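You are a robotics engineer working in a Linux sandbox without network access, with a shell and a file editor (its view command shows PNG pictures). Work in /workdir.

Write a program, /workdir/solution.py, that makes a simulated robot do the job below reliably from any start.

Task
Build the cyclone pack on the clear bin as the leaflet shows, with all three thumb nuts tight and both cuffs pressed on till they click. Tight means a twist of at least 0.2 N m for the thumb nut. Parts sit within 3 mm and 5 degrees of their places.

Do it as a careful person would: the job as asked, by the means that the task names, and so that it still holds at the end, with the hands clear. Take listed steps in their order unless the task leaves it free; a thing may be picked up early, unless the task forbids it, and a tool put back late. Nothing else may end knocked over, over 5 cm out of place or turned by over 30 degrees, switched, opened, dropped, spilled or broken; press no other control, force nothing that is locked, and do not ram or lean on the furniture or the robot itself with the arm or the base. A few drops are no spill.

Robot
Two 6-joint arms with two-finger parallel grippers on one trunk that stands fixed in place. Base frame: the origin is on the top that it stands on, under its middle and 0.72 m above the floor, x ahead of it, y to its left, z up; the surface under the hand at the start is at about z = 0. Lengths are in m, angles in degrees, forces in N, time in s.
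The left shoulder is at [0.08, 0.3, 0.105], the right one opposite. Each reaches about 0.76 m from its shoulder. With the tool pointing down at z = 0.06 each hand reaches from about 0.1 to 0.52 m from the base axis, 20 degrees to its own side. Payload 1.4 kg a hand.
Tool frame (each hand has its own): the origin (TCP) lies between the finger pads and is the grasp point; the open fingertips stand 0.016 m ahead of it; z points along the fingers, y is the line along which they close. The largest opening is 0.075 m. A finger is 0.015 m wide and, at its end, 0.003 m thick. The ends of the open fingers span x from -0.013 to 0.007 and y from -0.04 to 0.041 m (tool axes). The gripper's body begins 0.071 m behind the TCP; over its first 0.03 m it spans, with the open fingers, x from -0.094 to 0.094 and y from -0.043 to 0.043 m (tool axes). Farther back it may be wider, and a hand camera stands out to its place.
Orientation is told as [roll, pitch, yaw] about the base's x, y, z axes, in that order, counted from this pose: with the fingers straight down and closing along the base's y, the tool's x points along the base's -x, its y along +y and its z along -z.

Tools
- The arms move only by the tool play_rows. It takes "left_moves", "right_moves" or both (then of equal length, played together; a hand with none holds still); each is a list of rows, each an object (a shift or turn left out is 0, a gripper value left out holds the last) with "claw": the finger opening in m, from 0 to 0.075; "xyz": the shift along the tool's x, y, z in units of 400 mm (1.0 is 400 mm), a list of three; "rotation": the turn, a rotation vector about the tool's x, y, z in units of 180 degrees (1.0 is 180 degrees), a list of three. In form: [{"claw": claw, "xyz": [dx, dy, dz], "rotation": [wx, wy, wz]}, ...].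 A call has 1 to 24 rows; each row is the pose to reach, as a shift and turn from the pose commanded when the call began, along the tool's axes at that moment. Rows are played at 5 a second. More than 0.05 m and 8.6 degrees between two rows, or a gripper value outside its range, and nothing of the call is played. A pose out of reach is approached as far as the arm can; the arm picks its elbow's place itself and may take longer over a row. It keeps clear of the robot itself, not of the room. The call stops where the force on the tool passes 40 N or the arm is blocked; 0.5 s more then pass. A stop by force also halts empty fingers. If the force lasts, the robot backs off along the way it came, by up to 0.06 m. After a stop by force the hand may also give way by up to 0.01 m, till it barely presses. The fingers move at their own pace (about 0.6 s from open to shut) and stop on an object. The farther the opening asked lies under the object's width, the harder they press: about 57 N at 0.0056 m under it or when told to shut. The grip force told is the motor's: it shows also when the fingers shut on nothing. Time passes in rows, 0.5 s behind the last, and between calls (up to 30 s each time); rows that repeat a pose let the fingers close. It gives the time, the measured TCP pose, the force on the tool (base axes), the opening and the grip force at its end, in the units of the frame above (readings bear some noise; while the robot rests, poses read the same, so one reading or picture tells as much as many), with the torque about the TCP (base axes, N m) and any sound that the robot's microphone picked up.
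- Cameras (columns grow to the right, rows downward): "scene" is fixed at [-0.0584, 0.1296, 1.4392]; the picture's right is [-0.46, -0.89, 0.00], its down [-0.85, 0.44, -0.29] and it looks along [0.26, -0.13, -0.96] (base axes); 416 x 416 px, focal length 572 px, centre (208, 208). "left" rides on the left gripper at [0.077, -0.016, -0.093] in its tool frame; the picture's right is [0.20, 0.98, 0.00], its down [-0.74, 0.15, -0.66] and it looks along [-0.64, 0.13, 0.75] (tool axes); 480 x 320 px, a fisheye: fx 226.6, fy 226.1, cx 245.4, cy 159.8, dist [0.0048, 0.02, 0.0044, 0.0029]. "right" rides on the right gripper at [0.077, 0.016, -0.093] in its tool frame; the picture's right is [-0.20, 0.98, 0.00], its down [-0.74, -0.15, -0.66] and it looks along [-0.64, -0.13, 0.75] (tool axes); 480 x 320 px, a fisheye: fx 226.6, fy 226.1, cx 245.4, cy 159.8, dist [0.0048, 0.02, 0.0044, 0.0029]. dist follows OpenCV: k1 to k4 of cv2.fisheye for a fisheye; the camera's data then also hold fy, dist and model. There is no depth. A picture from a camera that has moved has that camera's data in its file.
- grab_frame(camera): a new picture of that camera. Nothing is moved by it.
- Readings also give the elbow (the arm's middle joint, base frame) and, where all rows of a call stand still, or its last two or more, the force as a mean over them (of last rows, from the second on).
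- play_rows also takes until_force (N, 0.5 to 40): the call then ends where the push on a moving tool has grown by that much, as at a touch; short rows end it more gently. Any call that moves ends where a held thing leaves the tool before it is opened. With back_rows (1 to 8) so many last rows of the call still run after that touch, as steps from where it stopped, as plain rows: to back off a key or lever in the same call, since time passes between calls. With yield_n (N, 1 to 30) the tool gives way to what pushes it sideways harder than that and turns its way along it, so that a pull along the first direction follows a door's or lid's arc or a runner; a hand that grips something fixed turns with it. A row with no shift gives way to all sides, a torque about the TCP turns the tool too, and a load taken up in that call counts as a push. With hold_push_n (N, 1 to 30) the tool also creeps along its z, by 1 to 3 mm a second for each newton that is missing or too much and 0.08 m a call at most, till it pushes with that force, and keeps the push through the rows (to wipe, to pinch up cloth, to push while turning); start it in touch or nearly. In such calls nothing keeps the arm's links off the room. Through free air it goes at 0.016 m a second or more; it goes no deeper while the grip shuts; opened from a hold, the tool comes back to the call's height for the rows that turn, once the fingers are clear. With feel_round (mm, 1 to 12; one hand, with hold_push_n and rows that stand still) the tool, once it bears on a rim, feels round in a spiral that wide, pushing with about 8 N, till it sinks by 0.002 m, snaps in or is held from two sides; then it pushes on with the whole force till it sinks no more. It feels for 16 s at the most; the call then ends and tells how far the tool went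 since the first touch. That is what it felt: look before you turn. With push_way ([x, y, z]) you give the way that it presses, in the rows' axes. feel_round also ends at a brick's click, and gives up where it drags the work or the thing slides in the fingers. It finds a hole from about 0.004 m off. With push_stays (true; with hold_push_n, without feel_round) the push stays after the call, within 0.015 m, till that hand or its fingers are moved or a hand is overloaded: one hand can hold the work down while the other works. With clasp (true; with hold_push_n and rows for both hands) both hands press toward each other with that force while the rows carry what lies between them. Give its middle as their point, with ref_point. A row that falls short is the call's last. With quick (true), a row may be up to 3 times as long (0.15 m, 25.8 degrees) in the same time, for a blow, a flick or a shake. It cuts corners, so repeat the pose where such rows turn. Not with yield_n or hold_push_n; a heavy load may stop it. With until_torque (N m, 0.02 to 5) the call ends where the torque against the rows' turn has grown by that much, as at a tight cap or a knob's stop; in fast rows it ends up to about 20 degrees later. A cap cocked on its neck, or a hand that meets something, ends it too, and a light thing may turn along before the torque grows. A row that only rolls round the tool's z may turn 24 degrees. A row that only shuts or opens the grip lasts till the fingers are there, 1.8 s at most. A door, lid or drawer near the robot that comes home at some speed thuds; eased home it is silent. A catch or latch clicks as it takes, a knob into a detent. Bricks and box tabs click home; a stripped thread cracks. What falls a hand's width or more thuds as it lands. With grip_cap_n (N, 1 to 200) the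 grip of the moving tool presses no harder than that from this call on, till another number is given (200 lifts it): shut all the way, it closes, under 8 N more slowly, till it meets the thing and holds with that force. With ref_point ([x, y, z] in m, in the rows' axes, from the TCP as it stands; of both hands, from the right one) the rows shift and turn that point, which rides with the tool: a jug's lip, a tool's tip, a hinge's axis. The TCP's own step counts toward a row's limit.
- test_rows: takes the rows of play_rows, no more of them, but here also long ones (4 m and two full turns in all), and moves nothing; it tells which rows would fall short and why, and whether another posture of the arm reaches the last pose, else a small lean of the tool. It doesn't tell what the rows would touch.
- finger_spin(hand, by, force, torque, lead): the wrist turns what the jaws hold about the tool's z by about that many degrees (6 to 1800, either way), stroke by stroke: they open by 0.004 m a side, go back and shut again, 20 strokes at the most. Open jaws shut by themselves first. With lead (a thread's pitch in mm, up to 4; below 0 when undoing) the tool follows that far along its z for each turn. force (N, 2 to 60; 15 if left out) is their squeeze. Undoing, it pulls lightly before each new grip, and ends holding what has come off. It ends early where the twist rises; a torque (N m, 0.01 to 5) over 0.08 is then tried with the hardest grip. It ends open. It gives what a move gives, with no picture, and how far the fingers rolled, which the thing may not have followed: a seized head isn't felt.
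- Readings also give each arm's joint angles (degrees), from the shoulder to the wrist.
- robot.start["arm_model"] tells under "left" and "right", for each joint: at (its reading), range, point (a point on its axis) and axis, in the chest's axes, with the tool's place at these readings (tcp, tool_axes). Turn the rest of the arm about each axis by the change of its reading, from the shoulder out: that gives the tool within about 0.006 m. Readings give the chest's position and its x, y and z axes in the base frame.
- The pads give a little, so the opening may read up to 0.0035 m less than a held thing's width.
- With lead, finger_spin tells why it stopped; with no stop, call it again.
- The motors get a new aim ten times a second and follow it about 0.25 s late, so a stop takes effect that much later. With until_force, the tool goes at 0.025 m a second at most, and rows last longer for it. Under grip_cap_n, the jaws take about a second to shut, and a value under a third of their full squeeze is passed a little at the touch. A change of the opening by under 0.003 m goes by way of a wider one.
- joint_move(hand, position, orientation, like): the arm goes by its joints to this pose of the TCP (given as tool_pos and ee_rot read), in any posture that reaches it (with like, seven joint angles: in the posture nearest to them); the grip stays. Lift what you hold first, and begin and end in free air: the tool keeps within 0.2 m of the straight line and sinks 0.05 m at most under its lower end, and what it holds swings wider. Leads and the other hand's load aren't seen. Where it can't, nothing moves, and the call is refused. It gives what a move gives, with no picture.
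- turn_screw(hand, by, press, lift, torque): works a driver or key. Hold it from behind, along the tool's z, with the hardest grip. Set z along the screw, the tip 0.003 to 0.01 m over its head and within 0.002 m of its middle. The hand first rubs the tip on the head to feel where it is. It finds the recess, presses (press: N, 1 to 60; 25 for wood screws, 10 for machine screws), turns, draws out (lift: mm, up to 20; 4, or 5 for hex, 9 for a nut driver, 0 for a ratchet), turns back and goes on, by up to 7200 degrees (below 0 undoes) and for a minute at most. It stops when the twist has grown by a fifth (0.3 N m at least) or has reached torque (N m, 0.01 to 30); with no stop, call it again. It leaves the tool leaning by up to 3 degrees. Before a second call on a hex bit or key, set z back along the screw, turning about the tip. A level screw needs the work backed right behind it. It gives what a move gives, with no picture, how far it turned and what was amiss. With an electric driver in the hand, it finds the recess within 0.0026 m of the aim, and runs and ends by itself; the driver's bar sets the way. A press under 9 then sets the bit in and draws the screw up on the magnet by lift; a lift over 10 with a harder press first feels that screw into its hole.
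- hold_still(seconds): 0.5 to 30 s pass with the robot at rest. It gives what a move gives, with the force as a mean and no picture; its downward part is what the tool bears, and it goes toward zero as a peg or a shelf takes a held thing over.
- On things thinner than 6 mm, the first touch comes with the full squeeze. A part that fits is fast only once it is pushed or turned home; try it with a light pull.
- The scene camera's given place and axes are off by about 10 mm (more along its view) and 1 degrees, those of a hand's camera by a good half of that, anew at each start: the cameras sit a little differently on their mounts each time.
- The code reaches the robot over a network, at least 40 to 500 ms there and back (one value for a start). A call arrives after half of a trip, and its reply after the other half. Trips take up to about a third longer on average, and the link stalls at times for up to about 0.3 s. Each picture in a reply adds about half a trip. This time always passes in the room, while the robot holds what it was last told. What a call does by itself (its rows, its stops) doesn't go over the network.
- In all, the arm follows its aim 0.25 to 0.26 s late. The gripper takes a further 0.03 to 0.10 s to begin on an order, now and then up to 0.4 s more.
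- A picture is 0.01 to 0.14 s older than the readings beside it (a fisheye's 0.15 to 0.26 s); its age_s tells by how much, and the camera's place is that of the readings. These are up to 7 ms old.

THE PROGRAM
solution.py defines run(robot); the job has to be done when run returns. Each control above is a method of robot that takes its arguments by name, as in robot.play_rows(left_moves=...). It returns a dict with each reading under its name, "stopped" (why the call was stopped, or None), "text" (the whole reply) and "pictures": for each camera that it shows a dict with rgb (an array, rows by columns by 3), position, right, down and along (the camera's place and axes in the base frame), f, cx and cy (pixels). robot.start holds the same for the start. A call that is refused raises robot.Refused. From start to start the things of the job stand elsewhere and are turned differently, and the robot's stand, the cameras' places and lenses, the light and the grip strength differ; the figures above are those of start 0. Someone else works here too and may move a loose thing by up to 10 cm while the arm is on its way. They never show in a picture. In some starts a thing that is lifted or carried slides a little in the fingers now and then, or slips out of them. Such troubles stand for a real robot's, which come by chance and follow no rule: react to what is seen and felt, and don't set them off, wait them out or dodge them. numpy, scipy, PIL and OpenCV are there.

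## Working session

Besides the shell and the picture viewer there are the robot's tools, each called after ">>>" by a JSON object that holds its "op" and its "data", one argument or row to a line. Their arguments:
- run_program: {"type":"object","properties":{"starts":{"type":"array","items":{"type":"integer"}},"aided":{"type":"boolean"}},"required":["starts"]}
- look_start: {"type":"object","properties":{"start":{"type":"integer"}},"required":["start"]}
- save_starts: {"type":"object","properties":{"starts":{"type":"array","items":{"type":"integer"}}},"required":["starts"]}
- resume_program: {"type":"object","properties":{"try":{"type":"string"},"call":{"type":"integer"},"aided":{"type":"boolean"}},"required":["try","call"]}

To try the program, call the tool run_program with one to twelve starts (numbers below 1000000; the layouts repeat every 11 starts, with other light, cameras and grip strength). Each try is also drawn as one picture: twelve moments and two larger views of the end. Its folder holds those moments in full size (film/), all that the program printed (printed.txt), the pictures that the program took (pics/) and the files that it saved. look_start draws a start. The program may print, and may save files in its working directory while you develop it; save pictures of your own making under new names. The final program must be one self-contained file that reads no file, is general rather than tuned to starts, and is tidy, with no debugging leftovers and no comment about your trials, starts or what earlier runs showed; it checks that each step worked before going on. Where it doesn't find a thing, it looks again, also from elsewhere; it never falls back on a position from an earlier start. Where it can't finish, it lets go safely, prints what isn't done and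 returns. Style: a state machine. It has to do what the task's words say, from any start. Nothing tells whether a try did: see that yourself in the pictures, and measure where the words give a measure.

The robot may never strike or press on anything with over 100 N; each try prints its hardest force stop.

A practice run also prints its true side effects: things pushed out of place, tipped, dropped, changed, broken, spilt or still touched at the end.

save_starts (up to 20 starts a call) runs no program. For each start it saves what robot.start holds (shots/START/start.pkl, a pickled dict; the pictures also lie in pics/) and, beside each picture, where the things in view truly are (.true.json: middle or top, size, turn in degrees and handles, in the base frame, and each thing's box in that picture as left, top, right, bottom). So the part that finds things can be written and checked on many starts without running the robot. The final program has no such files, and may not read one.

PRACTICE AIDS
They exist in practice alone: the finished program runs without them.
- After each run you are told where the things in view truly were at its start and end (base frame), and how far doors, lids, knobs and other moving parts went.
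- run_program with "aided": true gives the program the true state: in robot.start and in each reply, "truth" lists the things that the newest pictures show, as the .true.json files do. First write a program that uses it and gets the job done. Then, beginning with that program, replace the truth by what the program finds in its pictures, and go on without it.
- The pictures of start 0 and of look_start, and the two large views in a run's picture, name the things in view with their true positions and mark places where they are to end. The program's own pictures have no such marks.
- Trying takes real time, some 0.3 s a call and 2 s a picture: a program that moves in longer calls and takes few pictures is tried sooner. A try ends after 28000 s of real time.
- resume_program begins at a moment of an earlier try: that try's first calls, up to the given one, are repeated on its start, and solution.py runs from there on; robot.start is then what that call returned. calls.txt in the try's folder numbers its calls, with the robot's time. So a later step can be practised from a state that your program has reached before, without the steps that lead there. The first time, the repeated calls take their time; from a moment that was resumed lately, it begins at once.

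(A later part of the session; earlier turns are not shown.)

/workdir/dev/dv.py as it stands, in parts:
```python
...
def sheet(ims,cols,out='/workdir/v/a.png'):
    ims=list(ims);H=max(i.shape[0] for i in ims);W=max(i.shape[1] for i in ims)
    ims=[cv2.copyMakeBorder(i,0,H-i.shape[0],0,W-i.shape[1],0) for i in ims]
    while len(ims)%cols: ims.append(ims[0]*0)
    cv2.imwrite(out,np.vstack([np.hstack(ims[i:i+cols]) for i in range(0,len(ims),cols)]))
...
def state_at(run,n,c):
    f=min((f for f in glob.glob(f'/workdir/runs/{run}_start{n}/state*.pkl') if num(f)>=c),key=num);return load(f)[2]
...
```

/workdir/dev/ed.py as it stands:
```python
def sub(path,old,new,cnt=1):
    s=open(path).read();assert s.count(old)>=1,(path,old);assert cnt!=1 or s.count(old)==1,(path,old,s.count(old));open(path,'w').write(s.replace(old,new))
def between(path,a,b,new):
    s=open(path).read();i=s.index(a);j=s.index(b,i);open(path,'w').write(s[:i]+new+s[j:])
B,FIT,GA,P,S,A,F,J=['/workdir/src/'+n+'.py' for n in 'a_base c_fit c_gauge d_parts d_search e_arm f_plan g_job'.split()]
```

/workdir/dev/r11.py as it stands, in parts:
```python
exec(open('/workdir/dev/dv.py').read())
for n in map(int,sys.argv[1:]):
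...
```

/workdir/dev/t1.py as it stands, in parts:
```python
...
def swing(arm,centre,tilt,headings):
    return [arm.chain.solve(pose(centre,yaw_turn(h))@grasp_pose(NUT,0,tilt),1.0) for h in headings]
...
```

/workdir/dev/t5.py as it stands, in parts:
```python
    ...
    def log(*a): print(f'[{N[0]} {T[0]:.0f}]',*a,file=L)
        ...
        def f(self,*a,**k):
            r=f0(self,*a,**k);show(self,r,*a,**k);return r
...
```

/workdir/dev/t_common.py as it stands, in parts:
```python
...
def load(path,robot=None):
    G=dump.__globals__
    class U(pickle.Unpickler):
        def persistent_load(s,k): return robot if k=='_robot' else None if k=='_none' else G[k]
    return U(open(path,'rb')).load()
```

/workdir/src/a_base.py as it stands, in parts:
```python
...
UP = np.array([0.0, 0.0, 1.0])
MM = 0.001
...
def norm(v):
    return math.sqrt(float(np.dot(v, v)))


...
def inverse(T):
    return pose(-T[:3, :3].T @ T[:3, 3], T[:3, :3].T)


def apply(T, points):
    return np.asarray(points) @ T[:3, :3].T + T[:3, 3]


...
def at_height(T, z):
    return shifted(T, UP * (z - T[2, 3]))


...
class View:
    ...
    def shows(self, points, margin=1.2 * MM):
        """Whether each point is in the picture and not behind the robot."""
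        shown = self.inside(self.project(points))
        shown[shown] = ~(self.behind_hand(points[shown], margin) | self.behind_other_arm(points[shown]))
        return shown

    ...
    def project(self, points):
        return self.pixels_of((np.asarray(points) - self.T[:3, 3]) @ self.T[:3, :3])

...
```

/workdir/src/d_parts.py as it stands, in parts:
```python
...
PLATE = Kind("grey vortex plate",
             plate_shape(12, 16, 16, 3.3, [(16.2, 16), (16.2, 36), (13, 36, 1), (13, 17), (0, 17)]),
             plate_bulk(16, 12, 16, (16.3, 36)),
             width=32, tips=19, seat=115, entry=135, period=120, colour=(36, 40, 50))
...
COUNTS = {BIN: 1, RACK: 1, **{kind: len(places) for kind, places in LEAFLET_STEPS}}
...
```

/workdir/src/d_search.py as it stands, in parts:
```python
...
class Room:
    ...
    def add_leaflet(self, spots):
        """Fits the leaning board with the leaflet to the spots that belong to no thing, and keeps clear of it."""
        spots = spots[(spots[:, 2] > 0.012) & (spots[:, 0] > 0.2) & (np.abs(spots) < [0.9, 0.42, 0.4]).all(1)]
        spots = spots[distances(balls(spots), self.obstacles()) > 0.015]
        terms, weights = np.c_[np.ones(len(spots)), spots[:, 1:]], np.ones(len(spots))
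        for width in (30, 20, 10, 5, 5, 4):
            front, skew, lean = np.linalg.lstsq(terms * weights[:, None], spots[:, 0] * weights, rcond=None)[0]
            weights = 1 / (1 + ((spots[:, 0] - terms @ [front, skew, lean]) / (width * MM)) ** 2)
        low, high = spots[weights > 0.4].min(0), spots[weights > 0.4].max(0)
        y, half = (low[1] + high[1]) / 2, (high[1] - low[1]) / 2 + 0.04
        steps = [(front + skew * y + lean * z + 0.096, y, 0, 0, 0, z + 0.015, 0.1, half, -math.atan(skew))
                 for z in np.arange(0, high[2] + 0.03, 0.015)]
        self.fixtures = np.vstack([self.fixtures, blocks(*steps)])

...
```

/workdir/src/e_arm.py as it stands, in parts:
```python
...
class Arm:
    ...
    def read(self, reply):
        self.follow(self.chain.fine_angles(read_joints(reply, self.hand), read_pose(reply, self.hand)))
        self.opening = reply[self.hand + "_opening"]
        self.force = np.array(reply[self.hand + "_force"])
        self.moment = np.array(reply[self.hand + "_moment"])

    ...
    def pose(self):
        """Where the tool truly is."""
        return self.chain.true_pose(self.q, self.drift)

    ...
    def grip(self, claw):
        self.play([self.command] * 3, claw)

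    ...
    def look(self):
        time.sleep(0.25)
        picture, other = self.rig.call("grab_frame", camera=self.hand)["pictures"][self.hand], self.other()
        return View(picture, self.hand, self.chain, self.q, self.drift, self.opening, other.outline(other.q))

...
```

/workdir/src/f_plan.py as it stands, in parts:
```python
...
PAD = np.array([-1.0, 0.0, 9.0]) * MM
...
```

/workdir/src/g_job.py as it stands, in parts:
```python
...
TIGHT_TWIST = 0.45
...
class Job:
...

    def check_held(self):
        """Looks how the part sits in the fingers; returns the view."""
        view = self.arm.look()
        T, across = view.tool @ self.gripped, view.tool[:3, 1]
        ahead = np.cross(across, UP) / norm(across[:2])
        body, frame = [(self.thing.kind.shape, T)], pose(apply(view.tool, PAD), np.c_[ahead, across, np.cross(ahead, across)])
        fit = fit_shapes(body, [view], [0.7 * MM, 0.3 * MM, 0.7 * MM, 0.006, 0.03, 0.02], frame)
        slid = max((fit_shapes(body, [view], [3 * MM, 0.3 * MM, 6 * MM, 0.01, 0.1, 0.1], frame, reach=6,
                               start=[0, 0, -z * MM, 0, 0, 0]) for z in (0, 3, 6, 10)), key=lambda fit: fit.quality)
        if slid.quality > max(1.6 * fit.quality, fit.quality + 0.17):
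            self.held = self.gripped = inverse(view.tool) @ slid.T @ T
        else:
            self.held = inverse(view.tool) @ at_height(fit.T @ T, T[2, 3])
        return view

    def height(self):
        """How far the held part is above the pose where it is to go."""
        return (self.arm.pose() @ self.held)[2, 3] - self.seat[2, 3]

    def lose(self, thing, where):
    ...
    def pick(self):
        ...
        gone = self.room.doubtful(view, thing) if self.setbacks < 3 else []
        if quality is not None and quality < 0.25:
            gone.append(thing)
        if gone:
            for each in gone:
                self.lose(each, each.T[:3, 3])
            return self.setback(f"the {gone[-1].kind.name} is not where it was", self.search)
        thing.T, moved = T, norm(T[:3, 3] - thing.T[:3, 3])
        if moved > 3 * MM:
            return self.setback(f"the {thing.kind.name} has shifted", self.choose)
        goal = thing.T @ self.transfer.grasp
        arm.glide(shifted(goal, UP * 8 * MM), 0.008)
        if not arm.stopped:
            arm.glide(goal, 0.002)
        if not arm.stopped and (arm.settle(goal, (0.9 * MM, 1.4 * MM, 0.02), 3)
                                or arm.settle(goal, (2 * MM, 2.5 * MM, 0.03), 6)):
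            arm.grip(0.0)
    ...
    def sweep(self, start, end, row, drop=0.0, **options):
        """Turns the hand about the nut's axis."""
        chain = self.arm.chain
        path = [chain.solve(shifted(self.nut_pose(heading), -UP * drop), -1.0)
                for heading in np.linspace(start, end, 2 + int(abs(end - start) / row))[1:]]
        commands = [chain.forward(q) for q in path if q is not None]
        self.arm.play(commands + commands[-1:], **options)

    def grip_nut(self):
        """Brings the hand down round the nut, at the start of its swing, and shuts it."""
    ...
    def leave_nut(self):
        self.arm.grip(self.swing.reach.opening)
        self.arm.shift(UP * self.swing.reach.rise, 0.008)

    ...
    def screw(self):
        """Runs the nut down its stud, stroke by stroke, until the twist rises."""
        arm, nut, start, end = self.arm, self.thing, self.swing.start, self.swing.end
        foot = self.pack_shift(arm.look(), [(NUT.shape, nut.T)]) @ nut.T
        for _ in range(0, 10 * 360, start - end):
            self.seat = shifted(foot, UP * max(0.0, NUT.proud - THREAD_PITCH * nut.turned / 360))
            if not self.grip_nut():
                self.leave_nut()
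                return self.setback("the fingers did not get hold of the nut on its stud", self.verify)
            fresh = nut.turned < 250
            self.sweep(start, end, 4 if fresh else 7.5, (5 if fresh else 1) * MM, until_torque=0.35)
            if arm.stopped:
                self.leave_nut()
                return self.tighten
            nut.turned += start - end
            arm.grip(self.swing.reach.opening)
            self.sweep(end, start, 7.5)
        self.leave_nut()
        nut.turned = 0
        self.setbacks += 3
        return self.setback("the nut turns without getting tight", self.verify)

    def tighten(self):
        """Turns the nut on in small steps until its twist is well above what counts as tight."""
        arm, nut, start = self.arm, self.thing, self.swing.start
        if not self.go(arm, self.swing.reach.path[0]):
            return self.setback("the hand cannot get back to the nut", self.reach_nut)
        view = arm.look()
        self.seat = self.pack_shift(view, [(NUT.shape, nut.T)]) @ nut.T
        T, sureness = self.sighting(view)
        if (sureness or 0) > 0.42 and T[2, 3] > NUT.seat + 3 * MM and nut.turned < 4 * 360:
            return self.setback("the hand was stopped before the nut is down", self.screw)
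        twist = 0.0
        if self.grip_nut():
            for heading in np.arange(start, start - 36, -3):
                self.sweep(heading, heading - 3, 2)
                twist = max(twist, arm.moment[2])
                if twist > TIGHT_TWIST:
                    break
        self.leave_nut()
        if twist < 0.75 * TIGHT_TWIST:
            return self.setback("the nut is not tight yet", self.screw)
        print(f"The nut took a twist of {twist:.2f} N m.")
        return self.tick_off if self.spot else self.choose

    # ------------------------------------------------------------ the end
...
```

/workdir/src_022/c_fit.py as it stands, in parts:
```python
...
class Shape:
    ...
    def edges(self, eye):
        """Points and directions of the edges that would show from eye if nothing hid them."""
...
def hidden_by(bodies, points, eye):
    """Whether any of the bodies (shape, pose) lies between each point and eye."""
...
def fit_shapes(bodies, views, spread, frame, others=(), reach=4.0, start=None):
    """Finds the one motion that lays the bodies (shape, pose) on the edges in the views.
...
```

```bash
cd /workdir; for s in 13 17; do awk '/Done: orange/{f=1} f{print} /Done: grey/{f=0}' runs/024_start$s/log.txt | grep -v "     step\|doubtful\|take_stock" | cut -c1-170 | sed 's/grey vortex //' > /tmp/p$s; head -32 /tmp/p$s; echo ...; grep -n "approach\|slipped\|text" /tmp/p$s;echo; done
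```

```text
[457 816] PRINT Done: orange gasket.
[457 816] == choose plate cpu 206 MB 222
[461 826]    approach True 49 right tilt 26 goal [376.8  -0.  115. ] 0 cost 0.85 room [56.   7.2] aside [0. 0. 0.] at [ 420.8 -277.2    0. ]
[461 826] == pick plate cpu 208 MB 222
[462 826]    fit pick/fit plate q 0.48 299 [ 0.5  0.1  0.2  0.   0.  -0. ]
[467 833]    settle False [ 1.  -0.6  2.7] [-0.7 -0.6 -0.5] [-0.5 -0.6 -2. ] [ 0.8 -0.6 -1.8] [-0.1  0.1 -0. ]
[467 833]    settle True [ 0.8 -0.6 -1.8] [-0.1  0.1 -0. ]
[468 834]    grip 0.0 F[ 1.5  0.3 -0.5] M[-0.02  0.03 -0.02] o0.0308
[469 837] == carry plate cpu 208 MB 222
[470 837]    held plate q 0.52 [ 0.4 -0.1 -0.1 -0.1 -0.2  0.2] o 0.0308
[472 842] == insert plate cpu 209 MB 222
[474 843]    held plate q 0.14 [ 0.8  0.2  0.4  0.1  0.3 -1.3] SLID 0.34 [ 2.1  0.1 -5.3  0.1  0.2  0.4] o 0.0295
[474 843]    fit pack_shift green q 0.36 231 [-0.3  0.4  0.5 -0.   0.1  0. ]
[479 850]    settle True [ 2.6 -0.  -6.1] [ 0.7 -1.4 -5.4] [-0.5 -0.6 -1.7] [-0.3 -0.4 -0.5] [0.2 0.6 1.1] [-0.4 -0.   1.2] [ 0.1 -0.3 -0.1]
[483 854]    lowered 19.5 [ 0.8  0.7 19.8  0.9 -1.2  0. ] F[1.2 0.4 1.2] M[-0.01  0.02 -0.02] o0.0295
[483 854] PRINT The plate sticks 20 mm above its seat.
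[485 856]    held plate q 0.32 [-0.  -0.3 -0.  -0.1  0.1 -0.1] o 0.0295
[485 856]    fit pack_shift green q 0.37 248 [ 0.2  0.1  0.4 -0.1  0.   0. ]
[490 862]    settle False [-2.6 -1.2 -2. ] [-0.6  0.6 -0. ] [ 0.   0.9 -0.2] [ 0.   0.9 -0.2] [ 0.9 -0.1  0. ] [ 0.7 -0.4 -0.4] [-0.2  0.1  0.2]
[494 867]    lowered 19.9 [ 1.3  0.3 20.4  1.4 -1.4  0.2] F[-1.9 -2.3 -0.7] M[-0.01  0.    0.02] o0.0295
[494 867] PRINT The plate sticks 20 mm above its seat.
[496 868]    held plate q 0.33 [0.2 0.5 0.3 0.1 0.  0.1] o 0.0295
[496 868]    fit pack_shift green q 0.38 250 [-0.5  1.1  0.5 -0.   0.   0.1]
[499 872]    settle True [-1.3 -2.8 -2.1] [-0.2 -0.6 -0.1] [-0.2 -0.5  0. ] [-0.   0.5  0. ] [-0.2  0.1  0.1]
[503 877]    lowered 18.0 [ 4.5  4.  17.9  1.2 -1.4  0.1] F[-0.1  1.5  2.2] M[0.   0.08 0.  ] o0.0295
[503 877] PRINT The plate sticks 18 mm above its seat.
[505 878]    held plate q 0.3 [ 0.1 -0.2  0.2 -0.1  0.2 -0. ] o 0.0295
[505 878]    fit pack_shift green q 0.37 246 [ 0.3 -0.1  0.6 -0.   0.  -0. ]
[510 885]    settle False [-0.7  0.1 -1.7] [-0.5  0.6 -1.4] [-0.3  1.1 -1.6] [-0.1  0.7 -1. ] [ 0.5  0.2 -0.7] [ 0.5 -0.6  2.1] [ 0.5 -0.4  0.2]
[517 893]    lowered 17.5 [ 0.7 -0.7 18.7  1.7 -2.  -0. ] F[2.1 2.6 3.6] M[-0.17  0.13 -0.06] o0.0295
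[517 893] PRINT The plate sticks 18 mm above its seat.
[519 894]    held plate q 0.3 [ 0.6 -0.8  0.2 -0.3  2.6 -2. ] o 0.0295
...
3:[461 826]    approach True 49 right tilt 26 goal [376.8  -0.  115. ] 0 cost 0.85 room [56.   7.2] aside [0. 0. 0.] at [ 420.8 -277.2    0. ]
65:[573 973]    approach True 52 right tilt 26 goal [376.8  -0.  115. ] 0 cost 0.93 room [56.   7.2] aside [0. 0. 0.] at [ 448.9 -198.3    0. ]

[431 828] PRINT Done: orange gasket.
[431 828] == choose plate cpu 158 MB 227
[435 839]    approach True 54 right tilt 26 goal [375.4  -2.2 115. ] 0 cost 0.81 room [41.4  7.2] aside [0. 0. 0.] at [ 392.  -235.8    0. ]
[435 839] == pick plate cpu 161 MB 227
[436 839]    fit pick/fit plate q 0.51 293 [0.1 0.2 0.2 0.  0.  0.1]
[439 845]    settle True [ 1.1 -0.   2.1] [ 0.  -0.4 -0.7] [-0.2 -0.1 -0.2]
[440 847]    grip 0.0 F[ 0.  -0.4  0.7] M[ 0.    0.05 -0.06] o0.0307
[441 849] == carry plate cpu 161 MB 227
[442 849]    held plate q 0.56 [ 0.7 -0.1  0.1 -0.   0.   0.2] o 0.0307
[444 856] == insert plate cpu 162 MB 227
[445 856]    held plate q 0.27 [ 1.  -0.3  0.2 -0.2  2.4 -0.7] alt 0.34 [ 1.2 -0.3  0.1 -0.1  2.4  0.1] o 0.0302
[447 858]    held plate q 0.37 [ 0.9  0.1 -0.6 -0.1  2.5  0.2] o 0.0302
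[447 858]    fit pack_shift cone q 0.38 339 [-0.   0.5  0.6 -0.1  0.   0. ]
[452 866]    settle False [-0.4 -0.7 -2.5] [-0.1 -0.9 -1.6] [-0.4 -0.6 -1.6] [-0.9 -0.2 -0.5] [-0.6  0.1  1.6] [-0.6  0.1  1.6] [ 0.2 -0.5 -0.1]
[457 874]    lowered 17.7 [ 1.6  2.7 18.   1.6 -1.5 -0.1] F[-0.6 -1.2 -1.8] M[0.   0.02 0.  ] o0.03
[457 874] PRINT The plate sticks 18 mm above its seat.
[459 875]    held plate q 0.17 [ 0.1 -0.   0.3 -0.3  1.1  0.8] o 0.03
[459 875]    fit pack_shift cone q 0.37 318 [ 0.6 -0.2  0.6 -0.1  0.  -0. ]
[464 883]    settle False [-2.2  0.1 -1. ] [-0.6  0.2 -0.4] [ 0.6 -0.3 -0.1] [ 0.5 -0.2 -0.1] [ 0.5 -0.2 -0.1] [ 0.6 -0.1  0. ] [-0.  -0.1  0.1]
[468 889]    lowered 19.3 [ 4.4  3.8 18.6  1.6 -1.6 -0.2] F[1.4 1.7 0.9] M[-0.02  0.03  0.  ] o0.03
[468 889] PRINT The plate sticks 19 mm above its seat.
[470 890]    held plate q 0.18 [-0.1 -0.2  0.3 -0.1 -0.2  0.2] o 0.03
[470 890]    fit pack_shift cone q 0.38 319 [ 0.8  0.2  0.9 -0.1  0.  -0. ]
[475 898]    settle False [-2.2 -3.2 -1.4] [-0.  -0.3  0.4] [0.9 0.4 0.6] [-0.7  0.6  0.4] [-0.5  0.9 -2.1] [-0.4  0.7 -2.1] [-0.   0.3  0.2]
[479 904]    lowered 17.2 [ 2.6  4.1 17.4  1.5 -1.   0. ] F[0.8 0.7 1.4] M[ 0.01  0.07 -0.04] o0.0299
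[479 904] PRINT The plate sticks 17 mm above its seat.
[481 905]    held plate q 0.16 [-0.  -0.1 -0.2 -0.1 -0.5  0.2] o 0.0299
[481 905]    fit pack_shift cone q 0.39 325 [-0.1  1.   0.7 -0.1 -0.   0.1]
[484 910]    settle True [ 0.9 -0.2  0.4] [ 0.9 -0.2  0.4] [ 0.6 -1.8 -0.6] [-0.3 -0.3 -0.5] [-0.3  0.  -0.2]
[488 916]    lowered 17.4 [ 2.3  3.5 18.   1.6 -1.4 -0. ] F[3.1 2.5 3.2] M[ 0.01  0.05 -0.03] o0.0299
[488 916] PRINT The plate sticks 17 mm above its seat.
[490 917]    held plate q 0.17 [-0.  -0.1 -0.2 -0.1 -0.1 -0. ] alt 0.2 [-1.5  0.1  0.4 -0.5  2.9 -0.6] o 0.0299
...
3:[435 839]    approach True 54 right tilt 26 goal [375.4  -2.2 115. ] 0 cost 0.81 room [41.4  7.2] aside [0. 0. 0.] at [ 392.  -235.8    0. ]
67:[544 1006]    approach True 48 right tilt 26 goal [375.4  -2.2 115. ] 0 cost 0.96 room [22.9  7.2] aside [0. 0. 0.] at [ 411.9 -277.     0. ]
74:[551 1017]    text: ['stopped in row 1 (right hand): the held thing left the tool; the commanded pose is now the measured one']
75:[551 1017] PRINT Setback: the plate slipped out of the fingers.
79:[574 1061]    approach True 48 right tilt 26 goal [375.4  -2.2 115. ] 0 cost 0.95 room [25.8  7.2] aside [0. 0. 0.] at [ 410.4 -276.8   -0.2]
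```

```bash
cd /workdir; cat > /tmp/v3.py <<'EOF'
exec(open('/workdir/dev/dv.py').read())
ims=[]
for n,calls in ((13,(470,474,485)),(17,(442,447,459))):
    job=state_at('024',n,calls[0]);held0=None
    for c in calls:
        _,st,v,th,held,_=load(f'/workdir/runs/024_start{n}/views/{c}.pkl');held0=held if held0 is None else held0
        T,across=v.tool@held0,v.tool[:3,1];ahead=np.cross(across,UP)/norm(across[:2])
        frame=pose(apply(v.tool,PAD),np.c_[ahead,across,np.cross(ahead,across)])
        fits=[fit_shapes([(PLATE.shape,T)],[v],[4*MM,1*MM,6*MM,.05,.15,.1],frame,reach=6,start=[x*MM,0,-z*MM,0,a,0]) for z in(0,4,8) for a in(-.15,-.07,0,.07,.15) for x in(-3,0,3)]
        fits.sort(key=lambda f:-f.quality);print(n,c,st,[(round(f.quality,2),(f.step*np.r_[[1e3]*3,[57.3]*3]).round(1).tolist()) for f in fits[:12:4]])
        im=cv2.resize(v.rgb[:,:,::-1],None,fx=1.5,fy=1.5,interpolation=cv2.INTER_CUBIC)
        for TT,col in((T,(0,0,255)),(fits[0].T@T,(0,255,0))):
            p,_=PLATE.shape.edges(apply(inverse(TT),v.T[:3,3]));p=apply(TT,p);p=p[v.shows(p)&~hidden_by([(PLATE.shape,TT)],p,v.T[:3,3])]
            for u in v.project(p): cv2.circle(im,tuple(np.round((u+.5)*1.5-.5).astype(int).tolist()),0,col,-1)
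        ims.append(im[:,120:620])
sheet(ims,3)
EOF
python3 /tmp/v3.py
```

```text
13 470 carry [(0.54, [0.4, -0.1, -0.1, 0.0, -0.1, 0.4]), (0.53, [0.4, -0.1, -0.1, -0.0, -0.2, 0.3]), (0.53, [0.4, -0.1, -0.1, -0.1, -0.2, 0.3])]
13 474 insert [(0.58, [2.1, 0.2, -5.3, 0.2, 0.2, 7.1]), (0.37, [2.1, 0.1, -5.3, 0.2, 0.2, 2.5]), (0.34, [2.1, 0.1, -5.2, 0.1, 0.2, -1.3])]
13 485 insert [(0.58, [2.1, -0.2, -5.4, 0.1, 0.4, 7.0]), (0.36, [2.1, -0.2, -5.4, 0.1, 0.3, 2.4]), (0.33, [2.1, -0.2, -5.4, 0.0, 0.3, 0.4])]
17 442 carry [(0.57, [0.8, -0.2, 0.1, 0.0, -0.0, 0.2]), (0.56, [0.8, -0.2, 0.1, 0.0, -0.0, 0.3]), (0.56, [0.7, -0.2, 0.1, 0.0, 0.0, 0.3])]
17 447 insert [(0.59, [0.9, 0.1, -0.7, -0.1, 2.5, 5.1]), (0.38, [1.1, 0.2, -0.8, -0.2, 2.4, 0.4]), (0.35, [1.2, 0.1, -0.9, -0.2, 2.4, -0.7])]
17 459 insert [(0.37, [1.1, -0.4, 0.5, -0.7, 4.7, 1.6]), (0.33, [1.1, -0.3, 0.5, -0.8, 4.6, -3.1]), (0.23, [2.4, 0.1, -0.4, -1.6, 3.5, 3.1])]
```

View /workdir/v/a.png

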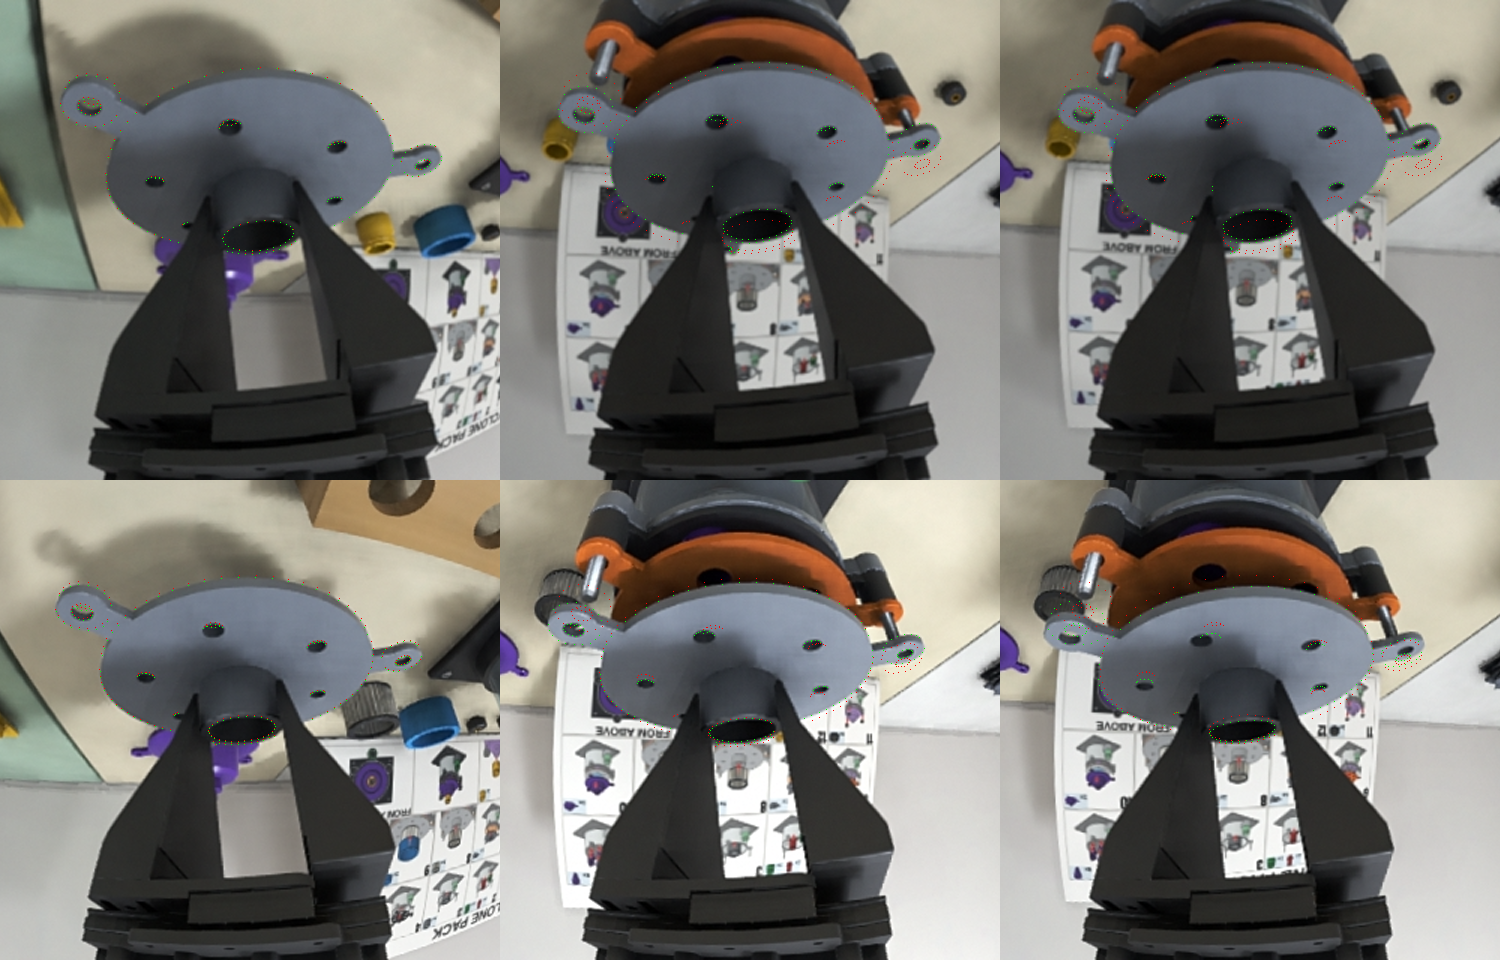

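```bash
cd /workdir; cat > dev/h1.py <<'EOF'
exec(open('/workdir/dev/dv.py').read())
import re
def held_fits(kind,T,v):
    across=v.tool[:3,1];ahead=np.cross(across,UP)/norm(across[:2])
    frame=pose(apply(v.tool,PAD),np.c_[ahead,across,np.cross(ahead,across)]);body=[(kind.shape,T)]
    fit=fit_shapes(body,[v],[0.7*MM,0.3*MM,0.7*MM,0.006,0.03,0.02],frame)
    best=None;step=np.zeros(6);Q=[]
    for axis,offs in [(2,(0,-3*MM,-6*MM,-10*MM))]+[(5,(-.21,-.14,-.07,.07,.14,.21))]*bool(kind.period)+[(4,(-.2,-.1,.1,.2))]+[(5,(-.07,.07))]*bool(kind.period):
        fits=[fit_shapes(body,[v],[3*MM,0.3*MM,6*MM,0.01,0.1,0.1],frame,reach=6,start=step+o*np.eye(6)[axis]) for o in offs]+[best]*bool(best)
        best=max(fits,key=lambda f:f.quality);step=best.step;Q.append(round(best.quality,2))
    return fit,best,Q
for n in map(int,sys.argv[2:]):
    run=sys.argv[1];d=f'/workdir/runs/{run}_start{n}';g={}
    for c in re.findall(r'\[(\d+) \d+\]    held',open(d+'/log.txt').read()):
        _,st,v,th,held,_=load(f'{d}/views/{c}.pkl');kind=next(k for k in COUNTS if k.name==th.kind.name)
        fit,best,Q=held_fits(kind,v.tool@held,v)
        if best.quality>fit.quality+0.05: print(n,c,st[:4],kind.name[-7:],round(fit.quality,2),Q,(best.step*np.r_[[1e3]*3,[57.3]*3]).round(1).tolist(),v.opening,flush=True)
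EOF
(python3 dev/h1.py 024 12 13 14 15 16 > /tmp/a0 2>&1 & python3 dev/h1.py 024 17 18 19 20 21 22 > /tmp/a1 2>&1; wait); cat /tmp/a0 /tmp/a1; grep -c "   held" runs/024_*/log.txt | tr '\n' ' ' | sed 's/runs.024_//g;s/.log.txt//g'
```

```text
12 126 inse et cuff 0.57 [0.62, 0.62] [0.9, -0.3, -0.3, 0.2, 0.5, -1.7] 0.0295
12 227 inse le cone 0.48 [0.52, 0.54] [-1.6, -0.3, 1.4, -0.5, -0.2, 0.4] 0.0231
12 252 carr le cone 0.51 [0.56, 0.57] [-1.2, 0.3, 2.4, 0.6, -0.3, 0.1] 0.0235
12 343 carr le cone 0.58 [0.63, 0.64] [-0.7, 0.2, 0.4, -0.5, -1.2, 0.5] 0.0239
12 668 carr umb nut 0.62 [0.71, 0.72] [-0.4, -0.6, -0.6, 0.2, 0.1, -7.5] 0.023
12 809 inse umb nut 0.61 [0.67, 0.69] [2.5, 0.3, -0.9, -0.1, -2.0, 1.5] 0.0243
13 237 carr le cone 0.54 [0.57, 0.6] [-0.3, 0.1, 0.3, 0.7, -0.6, -0.1] 0.0242
13 272 inse le cone 0.46 [0.52, 0.54] [-2.5, -0.2, 0.1, -0.1, 0.3, -0.5] 0.0227
13 384 carr le cone 0.49 [0.55, 0.56] [2.6, 0.2, -1.5, 0.3, 6.0, -2.0] 0.0226
13 474 inse x plate 0.14 [0.35, 0.58, 0.59, 0.59] [1.6, 0.2, -5.3, 0.2, 0.4, 6.9] 0.0295
13 485 inse x plate 0.32 [0.33, 0.56, 0.56, 0.56] [-0.1, -0.5, -0.0, 0.0, 0.3, 6.5] 0.0295
13 496 inse x plate 0.31 [0.3, 0.53, 0.53, 0.53] [0.2, 0.6, 0.3, 0.2, 0.1, 6.9] 0.0295
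13 505 inse x plate 0.3 [0.29, 0.52, 0.52, 0.52] [-0.1, -0.8, 0.3, -0.1, 0.4, 6.4] 0.0295
13 519 inse x plate 0.32 [0.31, 0.53, 0.53, 0.53] [0.5, -0.9, 0.2, -0.1, 2.5, 6.4] 0.0295
13 534 inse x plate 0.34 [0.34, 0.58, 0.59, 0.59] [-0.7, 0.1, 0.0, 0.1, 0.6, 8.6] 0.0295
13 545 inse x plate 0.34 [0.33, 0.57, 0.57, 0.57] [0.4, -0.0, -0.4, 0.1, 0.5, 8.2] 0.0295
13 553 inse x plate 0.33 [0.35, 0.52, 0.52, 0.52] [-0.6, -0.8, 0.0, 0.0, 0.1, 8.2] 0.0295
13 564 set_ x plate 0.16 [0.32, 0.55, 0.55, 0.55] [-0.1, 0.0, -3.2, 0.4, 0.5, 8.1] 0.0295
13 580 carr x plate 0.32 [0.32, 0.58, 0.59, 0.59] [0.5, -0.1, 0.5, -0.2, -0.2, 5.3] 0.0316
13 822 inse umb nut 0.08 [0.2, 0.22] [-4.3, 0.2, -2.9, 0.0, -1.3, 0.4] 0.0228
13 830 inse umb nut 0.13 [0.12, 0.18] [1.6, 0.0, 0.1, 0.0, 12.9, -0.6] 0.0228
13 1023 carr umb nut 0.72 [0.79, 0.79] [1.7, -0.1, -0.8, -0.1, -1.1, 0.1] 0.0241
13 1199 carr et cuff 0.54 [0.55, 0.62] [0.7, 0.2, 0.1, -0.2, 0.1, -0.2] 0.031
14 96 inse st tube 0.26 [0.57, 0.57] [-1.9, 0.2, -3.3, 0.7, 1.5, -0.4] 0.0296
14 299 carr le cone 0.42 [0.43, 0.48] [-0.0, 0.1, 1.0, -0.0, -2.5, -0.5] 0.0242
14 302 inse le cone 0.58 [0.63, 0.63] [-1.2, -0.3, 1.3, -0.2, 0.2, 0.8] 0.0242
14 360 carr le cone 0.42 [0.49, 0.49] [-1.0, -0.0, -0.3, -1.1, 0.5, -0.7] 0.023
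14 529 carr umb nut 0.52 [0.58, 0.58] [2.0, 0.2, -0.4, -0.1, -0.5, 0.7] 0.0233
14 651 carr umb nut 0.49 [0.56, 0.58] [1.6, -0.1, 0.1, -0.1, -2.9, -0.6] 0.0245
14 665 inse umb nut 0.08 [0.15, 0.16] [-1.5, -0.0, -10.8, -0.0, 2.0, -0.1] 0.0245
14 1036 carr et cuff 0.52 [0.6, 0.6] [1.0, -0.3, -0.1, 0.1, 1.7, 0.1] 0.0295
15 302 inse le cone 0.31 [0.37, 0.38] [-4.0, -0.0, 2.7, -0.2, -2.7, -0.1] 0.0235
15 608 inse umb nut 0.69 [0.73, 0.75] [2.0, -0.0, -0.4, 0.0, -1.4, 0.0] 0.023
15 735 carr umb nut 0.28 [0.34, 0.55] [5.5, 0.4, -2.9, -0.1, -4.0, -2.0] 0.0235
15 738 inse umb nut 0.09 [0.18, 0.22] [2.2, 0.1, -0.6, 0.1, -6.8, -0.2] 0.0233
15 749 inse umb nut 0.08 [0.16, 0.17] [0.7, 0.0, -1.5, 0.0, 11.6, -0.2] 0.023
15 760 inse umb nut 0.06 [0.19, 0.2] [-0.1, 0.1, -7.7, 0.1, -2.1, 0.0] 0.023
16 235 inse le cone 0.5 [0.54, 0.56] [-5.4, 0.0, 4.7, -0.3, -2.0, -0.3] 0.0242
16 291 carr le cone 0.37 [0.41, 0.43] [-1.5, 0.2, 1.7, 0.4, -1.4, -0.8] 0.0236
16 325 carr le cone 0.39 [0.49, 0.5] [-0.7, 0.3, 0.1, 0.8, -2.5, -0.1] 0.0244
16 392 carr le cone 0.65 [0.74, 0.74] [-1.2, 0.2, 1.5, -0.0, 2.3, -0.2] 0.023
16 396 set_ le cone 0.52 [0.61, 0.63] [-2.0, -0.2, 2.4, 0.0, 2.4, 0.2] 0.023
16 474 carr le cone 0.56 [0.67, 0.68] [-1.7, -0.2, 3.1, -0.6, -0.9, -0.4] 0.0228
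16 477 inse le cone 0.4 [0.51, 0.52] [-1.9, 0.5, 2.3, 0.2, -0.7, 3.1] 0.0228
16 479 inse le cone 0.45 [0.56, 0.56] [-2.1, 0.2, 2.2, -0.1, -0.5, 1.1] 0.0228
16 658 carr umb nut 0.22 [0.27, 0.31] [1.1, 0.1, -3.0, -0.1, 7.9, 0.4] 0.0246
16 661 inse umb nut 0.06 [0.12, 0.12] [0.1, -0.0, -3.7, 0.1, -0.3, 0.2] 0.0246
16 818 carr umb nut 0.33 [0.47, 0.49] [-3.8, 0.4, 3.5, 0.0, 2.8, 0.4] 0.0244
16 821 inse umb nut 0.61 [0.69, 0.7] [1.9, 0.1, -0.6, 0.0, -0.9, 0.2] 0.0244
17 124 inse et cuff 0.48 [0.56, 0.56] [-1.4, 0.1, 1.8, 0.8, -0.5, -0.4] 0.0318
17 251 inse le cone 0.49 [0.53, 0.54] [-1.0, 0.0, 1.5, -0.0, 0.1, -0.1] 0.0228
17 445 inse x plate 0.34 [0.35, 0.55, 0.55, 0.55] [0.4, -0.2, 0.2, 0.0, 2.4, 4.9] 0.0302
17 447 inse x plate 0.38 [0.4, 0.6, 0.6, 0.6] [-0.0, 0.2, -0.8, 0.2, 0.0, 5.9] 0.0302
17 459 inse x plate 0.29 [0.34, 0.57, 0.57, 0.57] [0.2, -0.4, 0.4, -0.5, 2.2, 5.7] 0.03
17 470 inse x plate 0.17 [0.2, 0.57, 0.57, 0.57] [1.5, 0.1, 0.7, -0.1, 3.6, 5.5] 0.03
17 481 inse x plate 0.16 [0.18, 0.53, 0.6, 0.6] [1.3, 0.2, 0.4, -0.2, 4.8, 6.1] 0.0299
17 490 inse x plate 0.15 [0.18, 0.31, 0.61, 0.61] [1.4, 0.2, 0.3, -0.0, 5.1, 6.1] 0.0299
17 504 inse x plate 0.18 [0.18, 0.54, 0.61, 0.61] [1.1, -0.1, 0.3, 0.1, 4.7, 6.5] 0.0299
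17 514 inse x plate 0.18 [0.19, 0.42, 0.6, 0.6] [1.1, -0.1, 0.2, 0.3, 4.6, 7.2] 0.0299
17 524 inse x plate 0.18 [0.18, 0.52, 0.55, 0.6] [0.9, 0.5, 0.2, 0.3, 4.7, 7.5] 0.0299
17 535 set_ x plate 0.23 [0.35, 0.61, 0.61, 0.61] [0.9, 0.1, 0.1, 0.3, 3.8, 6.4] 0.0299
17 636 inse  sleeve 0.53 [0.57, 0.59] [2.9, -0.0, -0.1, -0.2, -1.0, 0.0] 0.0543
17 818 carr umb nut 0.39 [0.54, 0.54] [2.3, -0.0, -0.1, 0.1, -4.5, 0.1] 0.0243
17 821 inse umb nut 0.01 [0.19, 0.2] [-4.4, 0.1, -5.8, 0.1, 15.0, -1.6] 0.0243
17 1003 carr umb nut 0.46 [0.51, 0.53] [1.6, 0.1, 0.1, 0.0, -2.5, 0.7] 0.0246
18 93 carr st tube 0.39 [0.55, 0.56] [0.1, 0.3, 3.5, -0.0, -0.2, -0.3] 0.0311
18 96 inse st tube 0.31 [0.58, 0.58] [-0.4, 0.1, 3.6, 0.0, 1.1, 0.1] 0.0311
18 117 carr et cuff 0.09 [0.64, 0.64] [6.4, 0.1, 0.4, -0.4, -0.1, -0.0] 0.0296
18 164 carr  shroud 0.36 [0.37, 0.47] [1.4, 0.2, 0.7, 0.3, -0.3, 0.3] 0.0547
18 167 inse  shroud 0.41 [0.41, 0.5] [0.9, -0.1, 0.7, 0.2, 1.6, -0.7] 0.0547
18 169 inse  shroud 0.4 [0.4, 0.46] [0.6, -0.2, 0.8, 0.2, 1.6, -1.9] 0.0547
18 177 inse  shroud 0.41 [0.41, 0.47] [0.9, -0.2, 0.9, 0.2, 1.5, -1.4] 0.0547
18 295 carr le cone 0.51 [0.56, 0.58] [-0.4, 0.2, 1.3, -0.6, -1.1, 0.0] 0.0227
18 820 carr umb nut 0.12 [0.74, 0.75] [1.4, -0.1, 3.2, -0.1, -2.6, -0.2] 0.024
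19 120 inse et cuff 0.57 [0.61, 0.63] [-0.0, 0.0, 0.6, -1.0, -0.6, 0.4] 0.0286
21 150 carr  shroud 0.46 [0.45, 0.51] [1.1, -0.6, 0.4, -0.5, -0.1, -2.5] 0.054
21 390 carr le cone 0.62 [0.67, 0.67] [-0.9, -0.1, 1.7, -0.4, -0.8, -0.2] 0.024
21 463 carr le cone 0.76 [0.82, 0.83] [-0.2, 0.3, 0.7, -0.0, 0.5, -2.9] 0.0232
21 501 carr le cone 0.71 [0.74, 0.78] [-0.4, -0.1, 3.0, -0.0, -0.8, 0.4] 0.0227
22 149 carr et cuff 0.56 [0.59, 0.62] [0.9, 0.2, 0.5, -0.5, -0.1, -1.1] 0.03
22 175 carr  shroud 0.45 [0.44, 0.51] [1.0, -0.5, 1.6, -0.3, 0.5, 1.7] 0.0547
start12:46 start13:64 start14:51 start15:52 start16:53 start17:58 start18:47 start19:46 start20:8 start21:33 start22:31 
```

```bash
cd /workdir; grep -n "0.38 N m" -B32 runs/024_start12/log.txt | cut -c1-150 | grep -v "fit \|step"; grep -n "has shifted" -B3 runs/024_start16/log.txt | cut -c1-190
```

```text
580-[879 1825]    sweep 15 -95 [ 0.  -0.7  0.6 -0.9 -0.1  1.2] F[-2.3  0.6 -0.5] M[-0.04  0.2   0.05] o0.0244
581-[885 1839]    sweep 15 -95 [ 0.2  0.1 -0.5 -0.3 -0.3  1.1] F[-2.3  0.9  0.4] M[0.   0.17 0.08] o0.0234
582-[890 1852]    sweep 15 -95 [-0.1 -0.7  1.2 -1.  -0.2  1. ] F[-2.4  0.9  0.7] M[-0.07  0.17  0.08] o0.0242
583-[895 1865]    sweep 15 -95 [ 0.  -0.8  0.9 -0.9 -0.2  1.3] F[0.  0.1 0. ] M[0.05 0.44 0.1 ] o0.0239
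584-[901 1879]    sweep 15 -95 [ 0.1 -0.5  1.1 -0.9 -0.4  0.7] F[-2.1  0.6 -0.5] M[-0.09  0.03  0.03] o0.0235
585-[906 1892]    sweep 15 -95 [-0.1 -1.2  1.1 -0.9 -0.2  0.9] F[ 4.  -1.8  0. ] M[-0.06  0.14  0.08] o0.0243
586-[911 1905]    sweep 15 -95 [-0.2 -0.6  0.6 -1.1 -0.4  1.1] F[-2.1  1.  -0.6] M[0.03 0.32 0.03] o0.023
587-[916 1918]    sweep 15 -95 [ 0.1 -0.4  0.8 -0.9 -0.1  1. ] F[-0.8  0.9  1. ] M[-0.05  0.22  0.1 ] o0.0243
588-[921 1931]    sweep 15 -95 [-0.4 -0.4  1.5 -0.6 -0.3  1.2] F[ 5.2 -3.5  2.8] M[-0.05  0.14  0.04] o0.0234
589-[926 1944]    sweep 15 -95 [ 0.5 -0.2  0.6 -0.9 -0.4  0.5] F[ 3.4 -3.4  0. ] M[0.03 0.11 0.08] o0.0244
590-[931 1958]    sweep 15 -95 [ 0.2 -0.5  0.5 -0.5  0.   1.6] F[-1.2 -1.2 -0.4] M[0.11 0.25 0.2 ] o0.0242
591-[936 1968]    text: ['stopped in row 4 (left hand): the torque grew by the amount asked; the commanded pose is now the measured one']
592-[936 1968]    sweep 15 -95 [-5.9 -5.   0.9 -1.2 -0.1 92.5] F[-1.7  2.2 -2. ] M[-0.06 -0.03 -0.08] o0.0229
593-[938 1971] == tighten thumb nut cpu 200 MB 220
596-[942 1975]    sighting [ 0.2 -0.6  0.3  0.2 -0.7 -0. ] 0.69
597-[944 1979]    settle True [ 1.7  0.2 -3. ] [ 0.3 -0.1 -0.9] [ 0.1  0.4 -0.2]
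598-[945 1981]    grip 0.0 F[1.  0.  0.1] M[ 0.04  0.06 -0.03] o0.0243
599-[946 1982]    sweep 15 12 [ 0.5 -0.  -0.4 -0.1 -0.3  1.8] F[ 0.6 -2.6  2.7] M[-0.09 -0.03  0.14] o0.0243
600-[947 1984]    sweep 12 9 [ 0.1 -0.5 -0.3 -0.1 -0.4  2.2] F[ 0.8 -2.6  1. ] M[-0.01 -0.08  0.29] o0.024
601-[948 1985]    sweep 9 6 [ 0.2 -0.6 -0.8 -0.  -0.4  2.2] F[ 0.1 -1.   0.7] M[-0.08 -0.14  0.26] o0.024
602-[949 1986]    sweep 6 3 [ 0.5 -0.4 -0.7 -0.  -0.6  2.1] F[ 2.2 -2.6  1.3] M[-0.02 -0.04  0.29] o0.0239
603-[950 1988]    sweep 3 0 [ 0.7 -0.5 -0.6  0.1 -0.5  2. ] F[ 1.  -1.4  1.7] M[-0.19 -0.08  0.26] o0.0237
604-[951 1989]    sweep 0 -3 [ 0.9 -0.6 -0.7 -0.1 -0.5  1.9] F[ 0.1  0.5 -0.2] M[-0.14 -0.11  0.16] o0.0236
605-[952 1991]    sweep -3 -6 [ 0.9 -0.7 -0.7 -0.1 -0.6  1.6] F[ 0.7 -1.4  1.2] M[-0.13  0.02  0.15] o0.0233
606-[953 1992]    sweep -6 -9 [ 0.8 -1.4 -0.7 -0.1 -0.4  1.3] F[-0.5 -0.3  0. ] M[0.2  0.13 0.23] o0.0229
607-[954 1994]    sweep -9 -12 [ 1.  -0.7 -0.9 -0.  -0.6  2.2] F[ 0.4 -1.2  2.1] M[-0.23 -0.14  0.23] o0.0225
608-[955 1995]    sweep -12 -15 [ 1.1 -0.6 -0.9 -0.3 -0.5  2.3] F[ 0.9 -3.   1.6] M[-0.04 -0.01  0.33] o0.0225
609-[956 1997]    sweep -15 -18 [ 1.5 -0.4 -0.9 -0.3 -0.5  2.5] F[ 0.7 -1.9  2. ] M[-0.04 -0.03  0.35] o0.0226
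610-[957 1998]    sweep -18 -21 [ 1.4 -0.6 -0.9 -0.3 -0.4  2.8] F[ 0.3 -2.   0.4] M[-0.06 -0.04  0.38] o0.0226
611-[958 2000]    grip 0.035 F[ 0.  -1.   0.6] M[-0.03 -0.02  0.09] o0.0348
612:[959 2001] PRINT The nut took a twist of 0.38 N m.
542-[638 1194]    approach True 11 left tilt 38 goal [440.2   4.9 135.3] 0 cost 2.83 room [15.8  9.3] aside [0. 0. 0.] at [517.8 -48.5   0. ]
543-[638 1194] == pick thumb nut cpu 279 MB 232
544-[639 1194]    fit pick/fit nut q 0.55 52 [3.  0.8 0.3 0.  0.  0. ]
545:[639 1194] PRINT Setback: the thumb nut has shifted.
--
547-[643 1213]    approach True 8 right tilt 38 goal [335.5 -56.5 135.3] 0 cost 3.36 room [5.1 9.3] aside [0. 0. 0.] at [520.8 -47.7   0.3]
548-[643 1213] == pick thumb nut cpu 287 MB 232
549-[644 1213]    fit pick/fit nut q 0.57 50 [-3.   0.1  0.2  0.   0.   0. ]
550:[644 1213] PRINT Setback: the thumb nut has shifted.
```

```bash
cd /workdir; cat > /tmp/e7.py <<'EOF'
exec(open('/workdir/dev/ed.py').read())
between(J,'    def check_held(self):','    def height(self','''    def check_held(self):
        """Looks how the part sits in the fingers, and whether it has slid or turned in them; returns the view."""
        view, kind = self.arm.look(), self.thing.kind
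        T, across = view.tool @ self.gripped, view.tool[:3, 1]
        ahead = np.cross(across, UP) / norm(across[:2])
        frame = pose(apply(view.tool, PAD), np.c_[ahead, across, np.cross(ahead, across)])
        fit = slid = fit_shapes([(kind.shape, T)], [view], [0.7 * MM, 0.3 * MM, 0.7 * MM, 0.006, 0.03, 0.02], frame)
        spins = np.linspace(-0.21, 0.21, 7) if kind.period else []
        for axis, steps in ((2, -MM * np.array([0, 3, 6, 10])), (5, spins), (4, (-0.2, -0.1, 0.1, 0.2)), (5, spins[2:5])):
            fits = [fit_shapes([(kind.shape, T)], [view], [3 * MM, 0.3 * MM, 6 * MM, 0.01, 0.1, 0.1], frame, reach=6,
                               start=slid.step + step * np.eye(6)[axis]) for step in steps]
            slid = max([slid, *fits], key=lambda each: each.quality)
        if slid.quality > max(0.36, fit.quality + 0.1 if kind.period else max(1.6 * fit.quality, fit.quality + 0.17)):
            self.held = self.gripped = inverse(view.tool) @ slid.T @ T
        elif fit.quality > 0.2:
            self.held = inverse(view.tool) @ at_height(fit.T @ T, T[2, 3])
        return view

''')
sub(J,'if moved > 3 * MM:','if moved > min(3 + self.setbacks, 6) * MM:')
between(J,'        twist = 0.0\n','        self.leave_nut()\n        if twist <','''        twist = 0.0
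        for _ in range(3):
            if twist > TIGHT_TWIST or not self.grip_nut():
                break
            for heading in np.arange(start, start - 36, -3):
                self.sweep(heading, heading - 3, 2)
                twist = max(twist, arm.moment[2])
                if twist > TIGHT_TWIST:
                    break
            else:
                arm.grip(self.swing.reach.opening)
                self.sweep(start - 36, start, 7.5)
''')
sub(S,'''        terms, weights = np.c_''','''        if len(spots) < 10:
            return
        terms, weights = np.c_''')
EOF
python3 /tmp/e7.py
python3 - <<'EOF'
import re,glob
for n in range(12,23):
    L=open(f'/workdir/runs/024_start{n}/log.txt').read().split('\n')
    for i,l in enumerate(L):
        if 'is not where it was' in l:
            a=[x for x in L[:i] if 'approach True' in x][-1];b=next((x for x in L[i:] if 'approach True' in x),'')
            print(n,l.split('the ')[1][:18],a.split(' at ')[-1],b.split(' at ')[-1])
EOF
```

```text
13 green inlet cuff i [ 424.5 -106.2    0. ] [ 379.  -158.3   -1.2]
15 mesh shroud is not [366.2 129.1   0. ] [432.3 115.5  -0.7]
15 purple cone is not [  37.2 -159.3    0. ] [  37.2 -159.3    0. ]
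16 purple cone is not [ 487.6 -101.7    0. ] [ 344.3 -337.5    0. ]
17 yellow outlet cuff [ 174.6 -125.1    0. ] [ 194.2 -174.6   -0.1]
18 mesh shroud is not [ 470.9 -127.     0. ] [ 521.1 -142.9   -0.5]
19 black cone carrier [278.9 275.4   0. ] [213.1 263.9  -0.7]
20 black cone carrier [211.9 283.1   0. ] 
21 purple cone is not [ 478.5 -345.1    0. ] [ 121.9 -215.5    0. ]
22 red dust tube is n [242.9  88.7   0. ] [191.4  37.2  -0. ]
```

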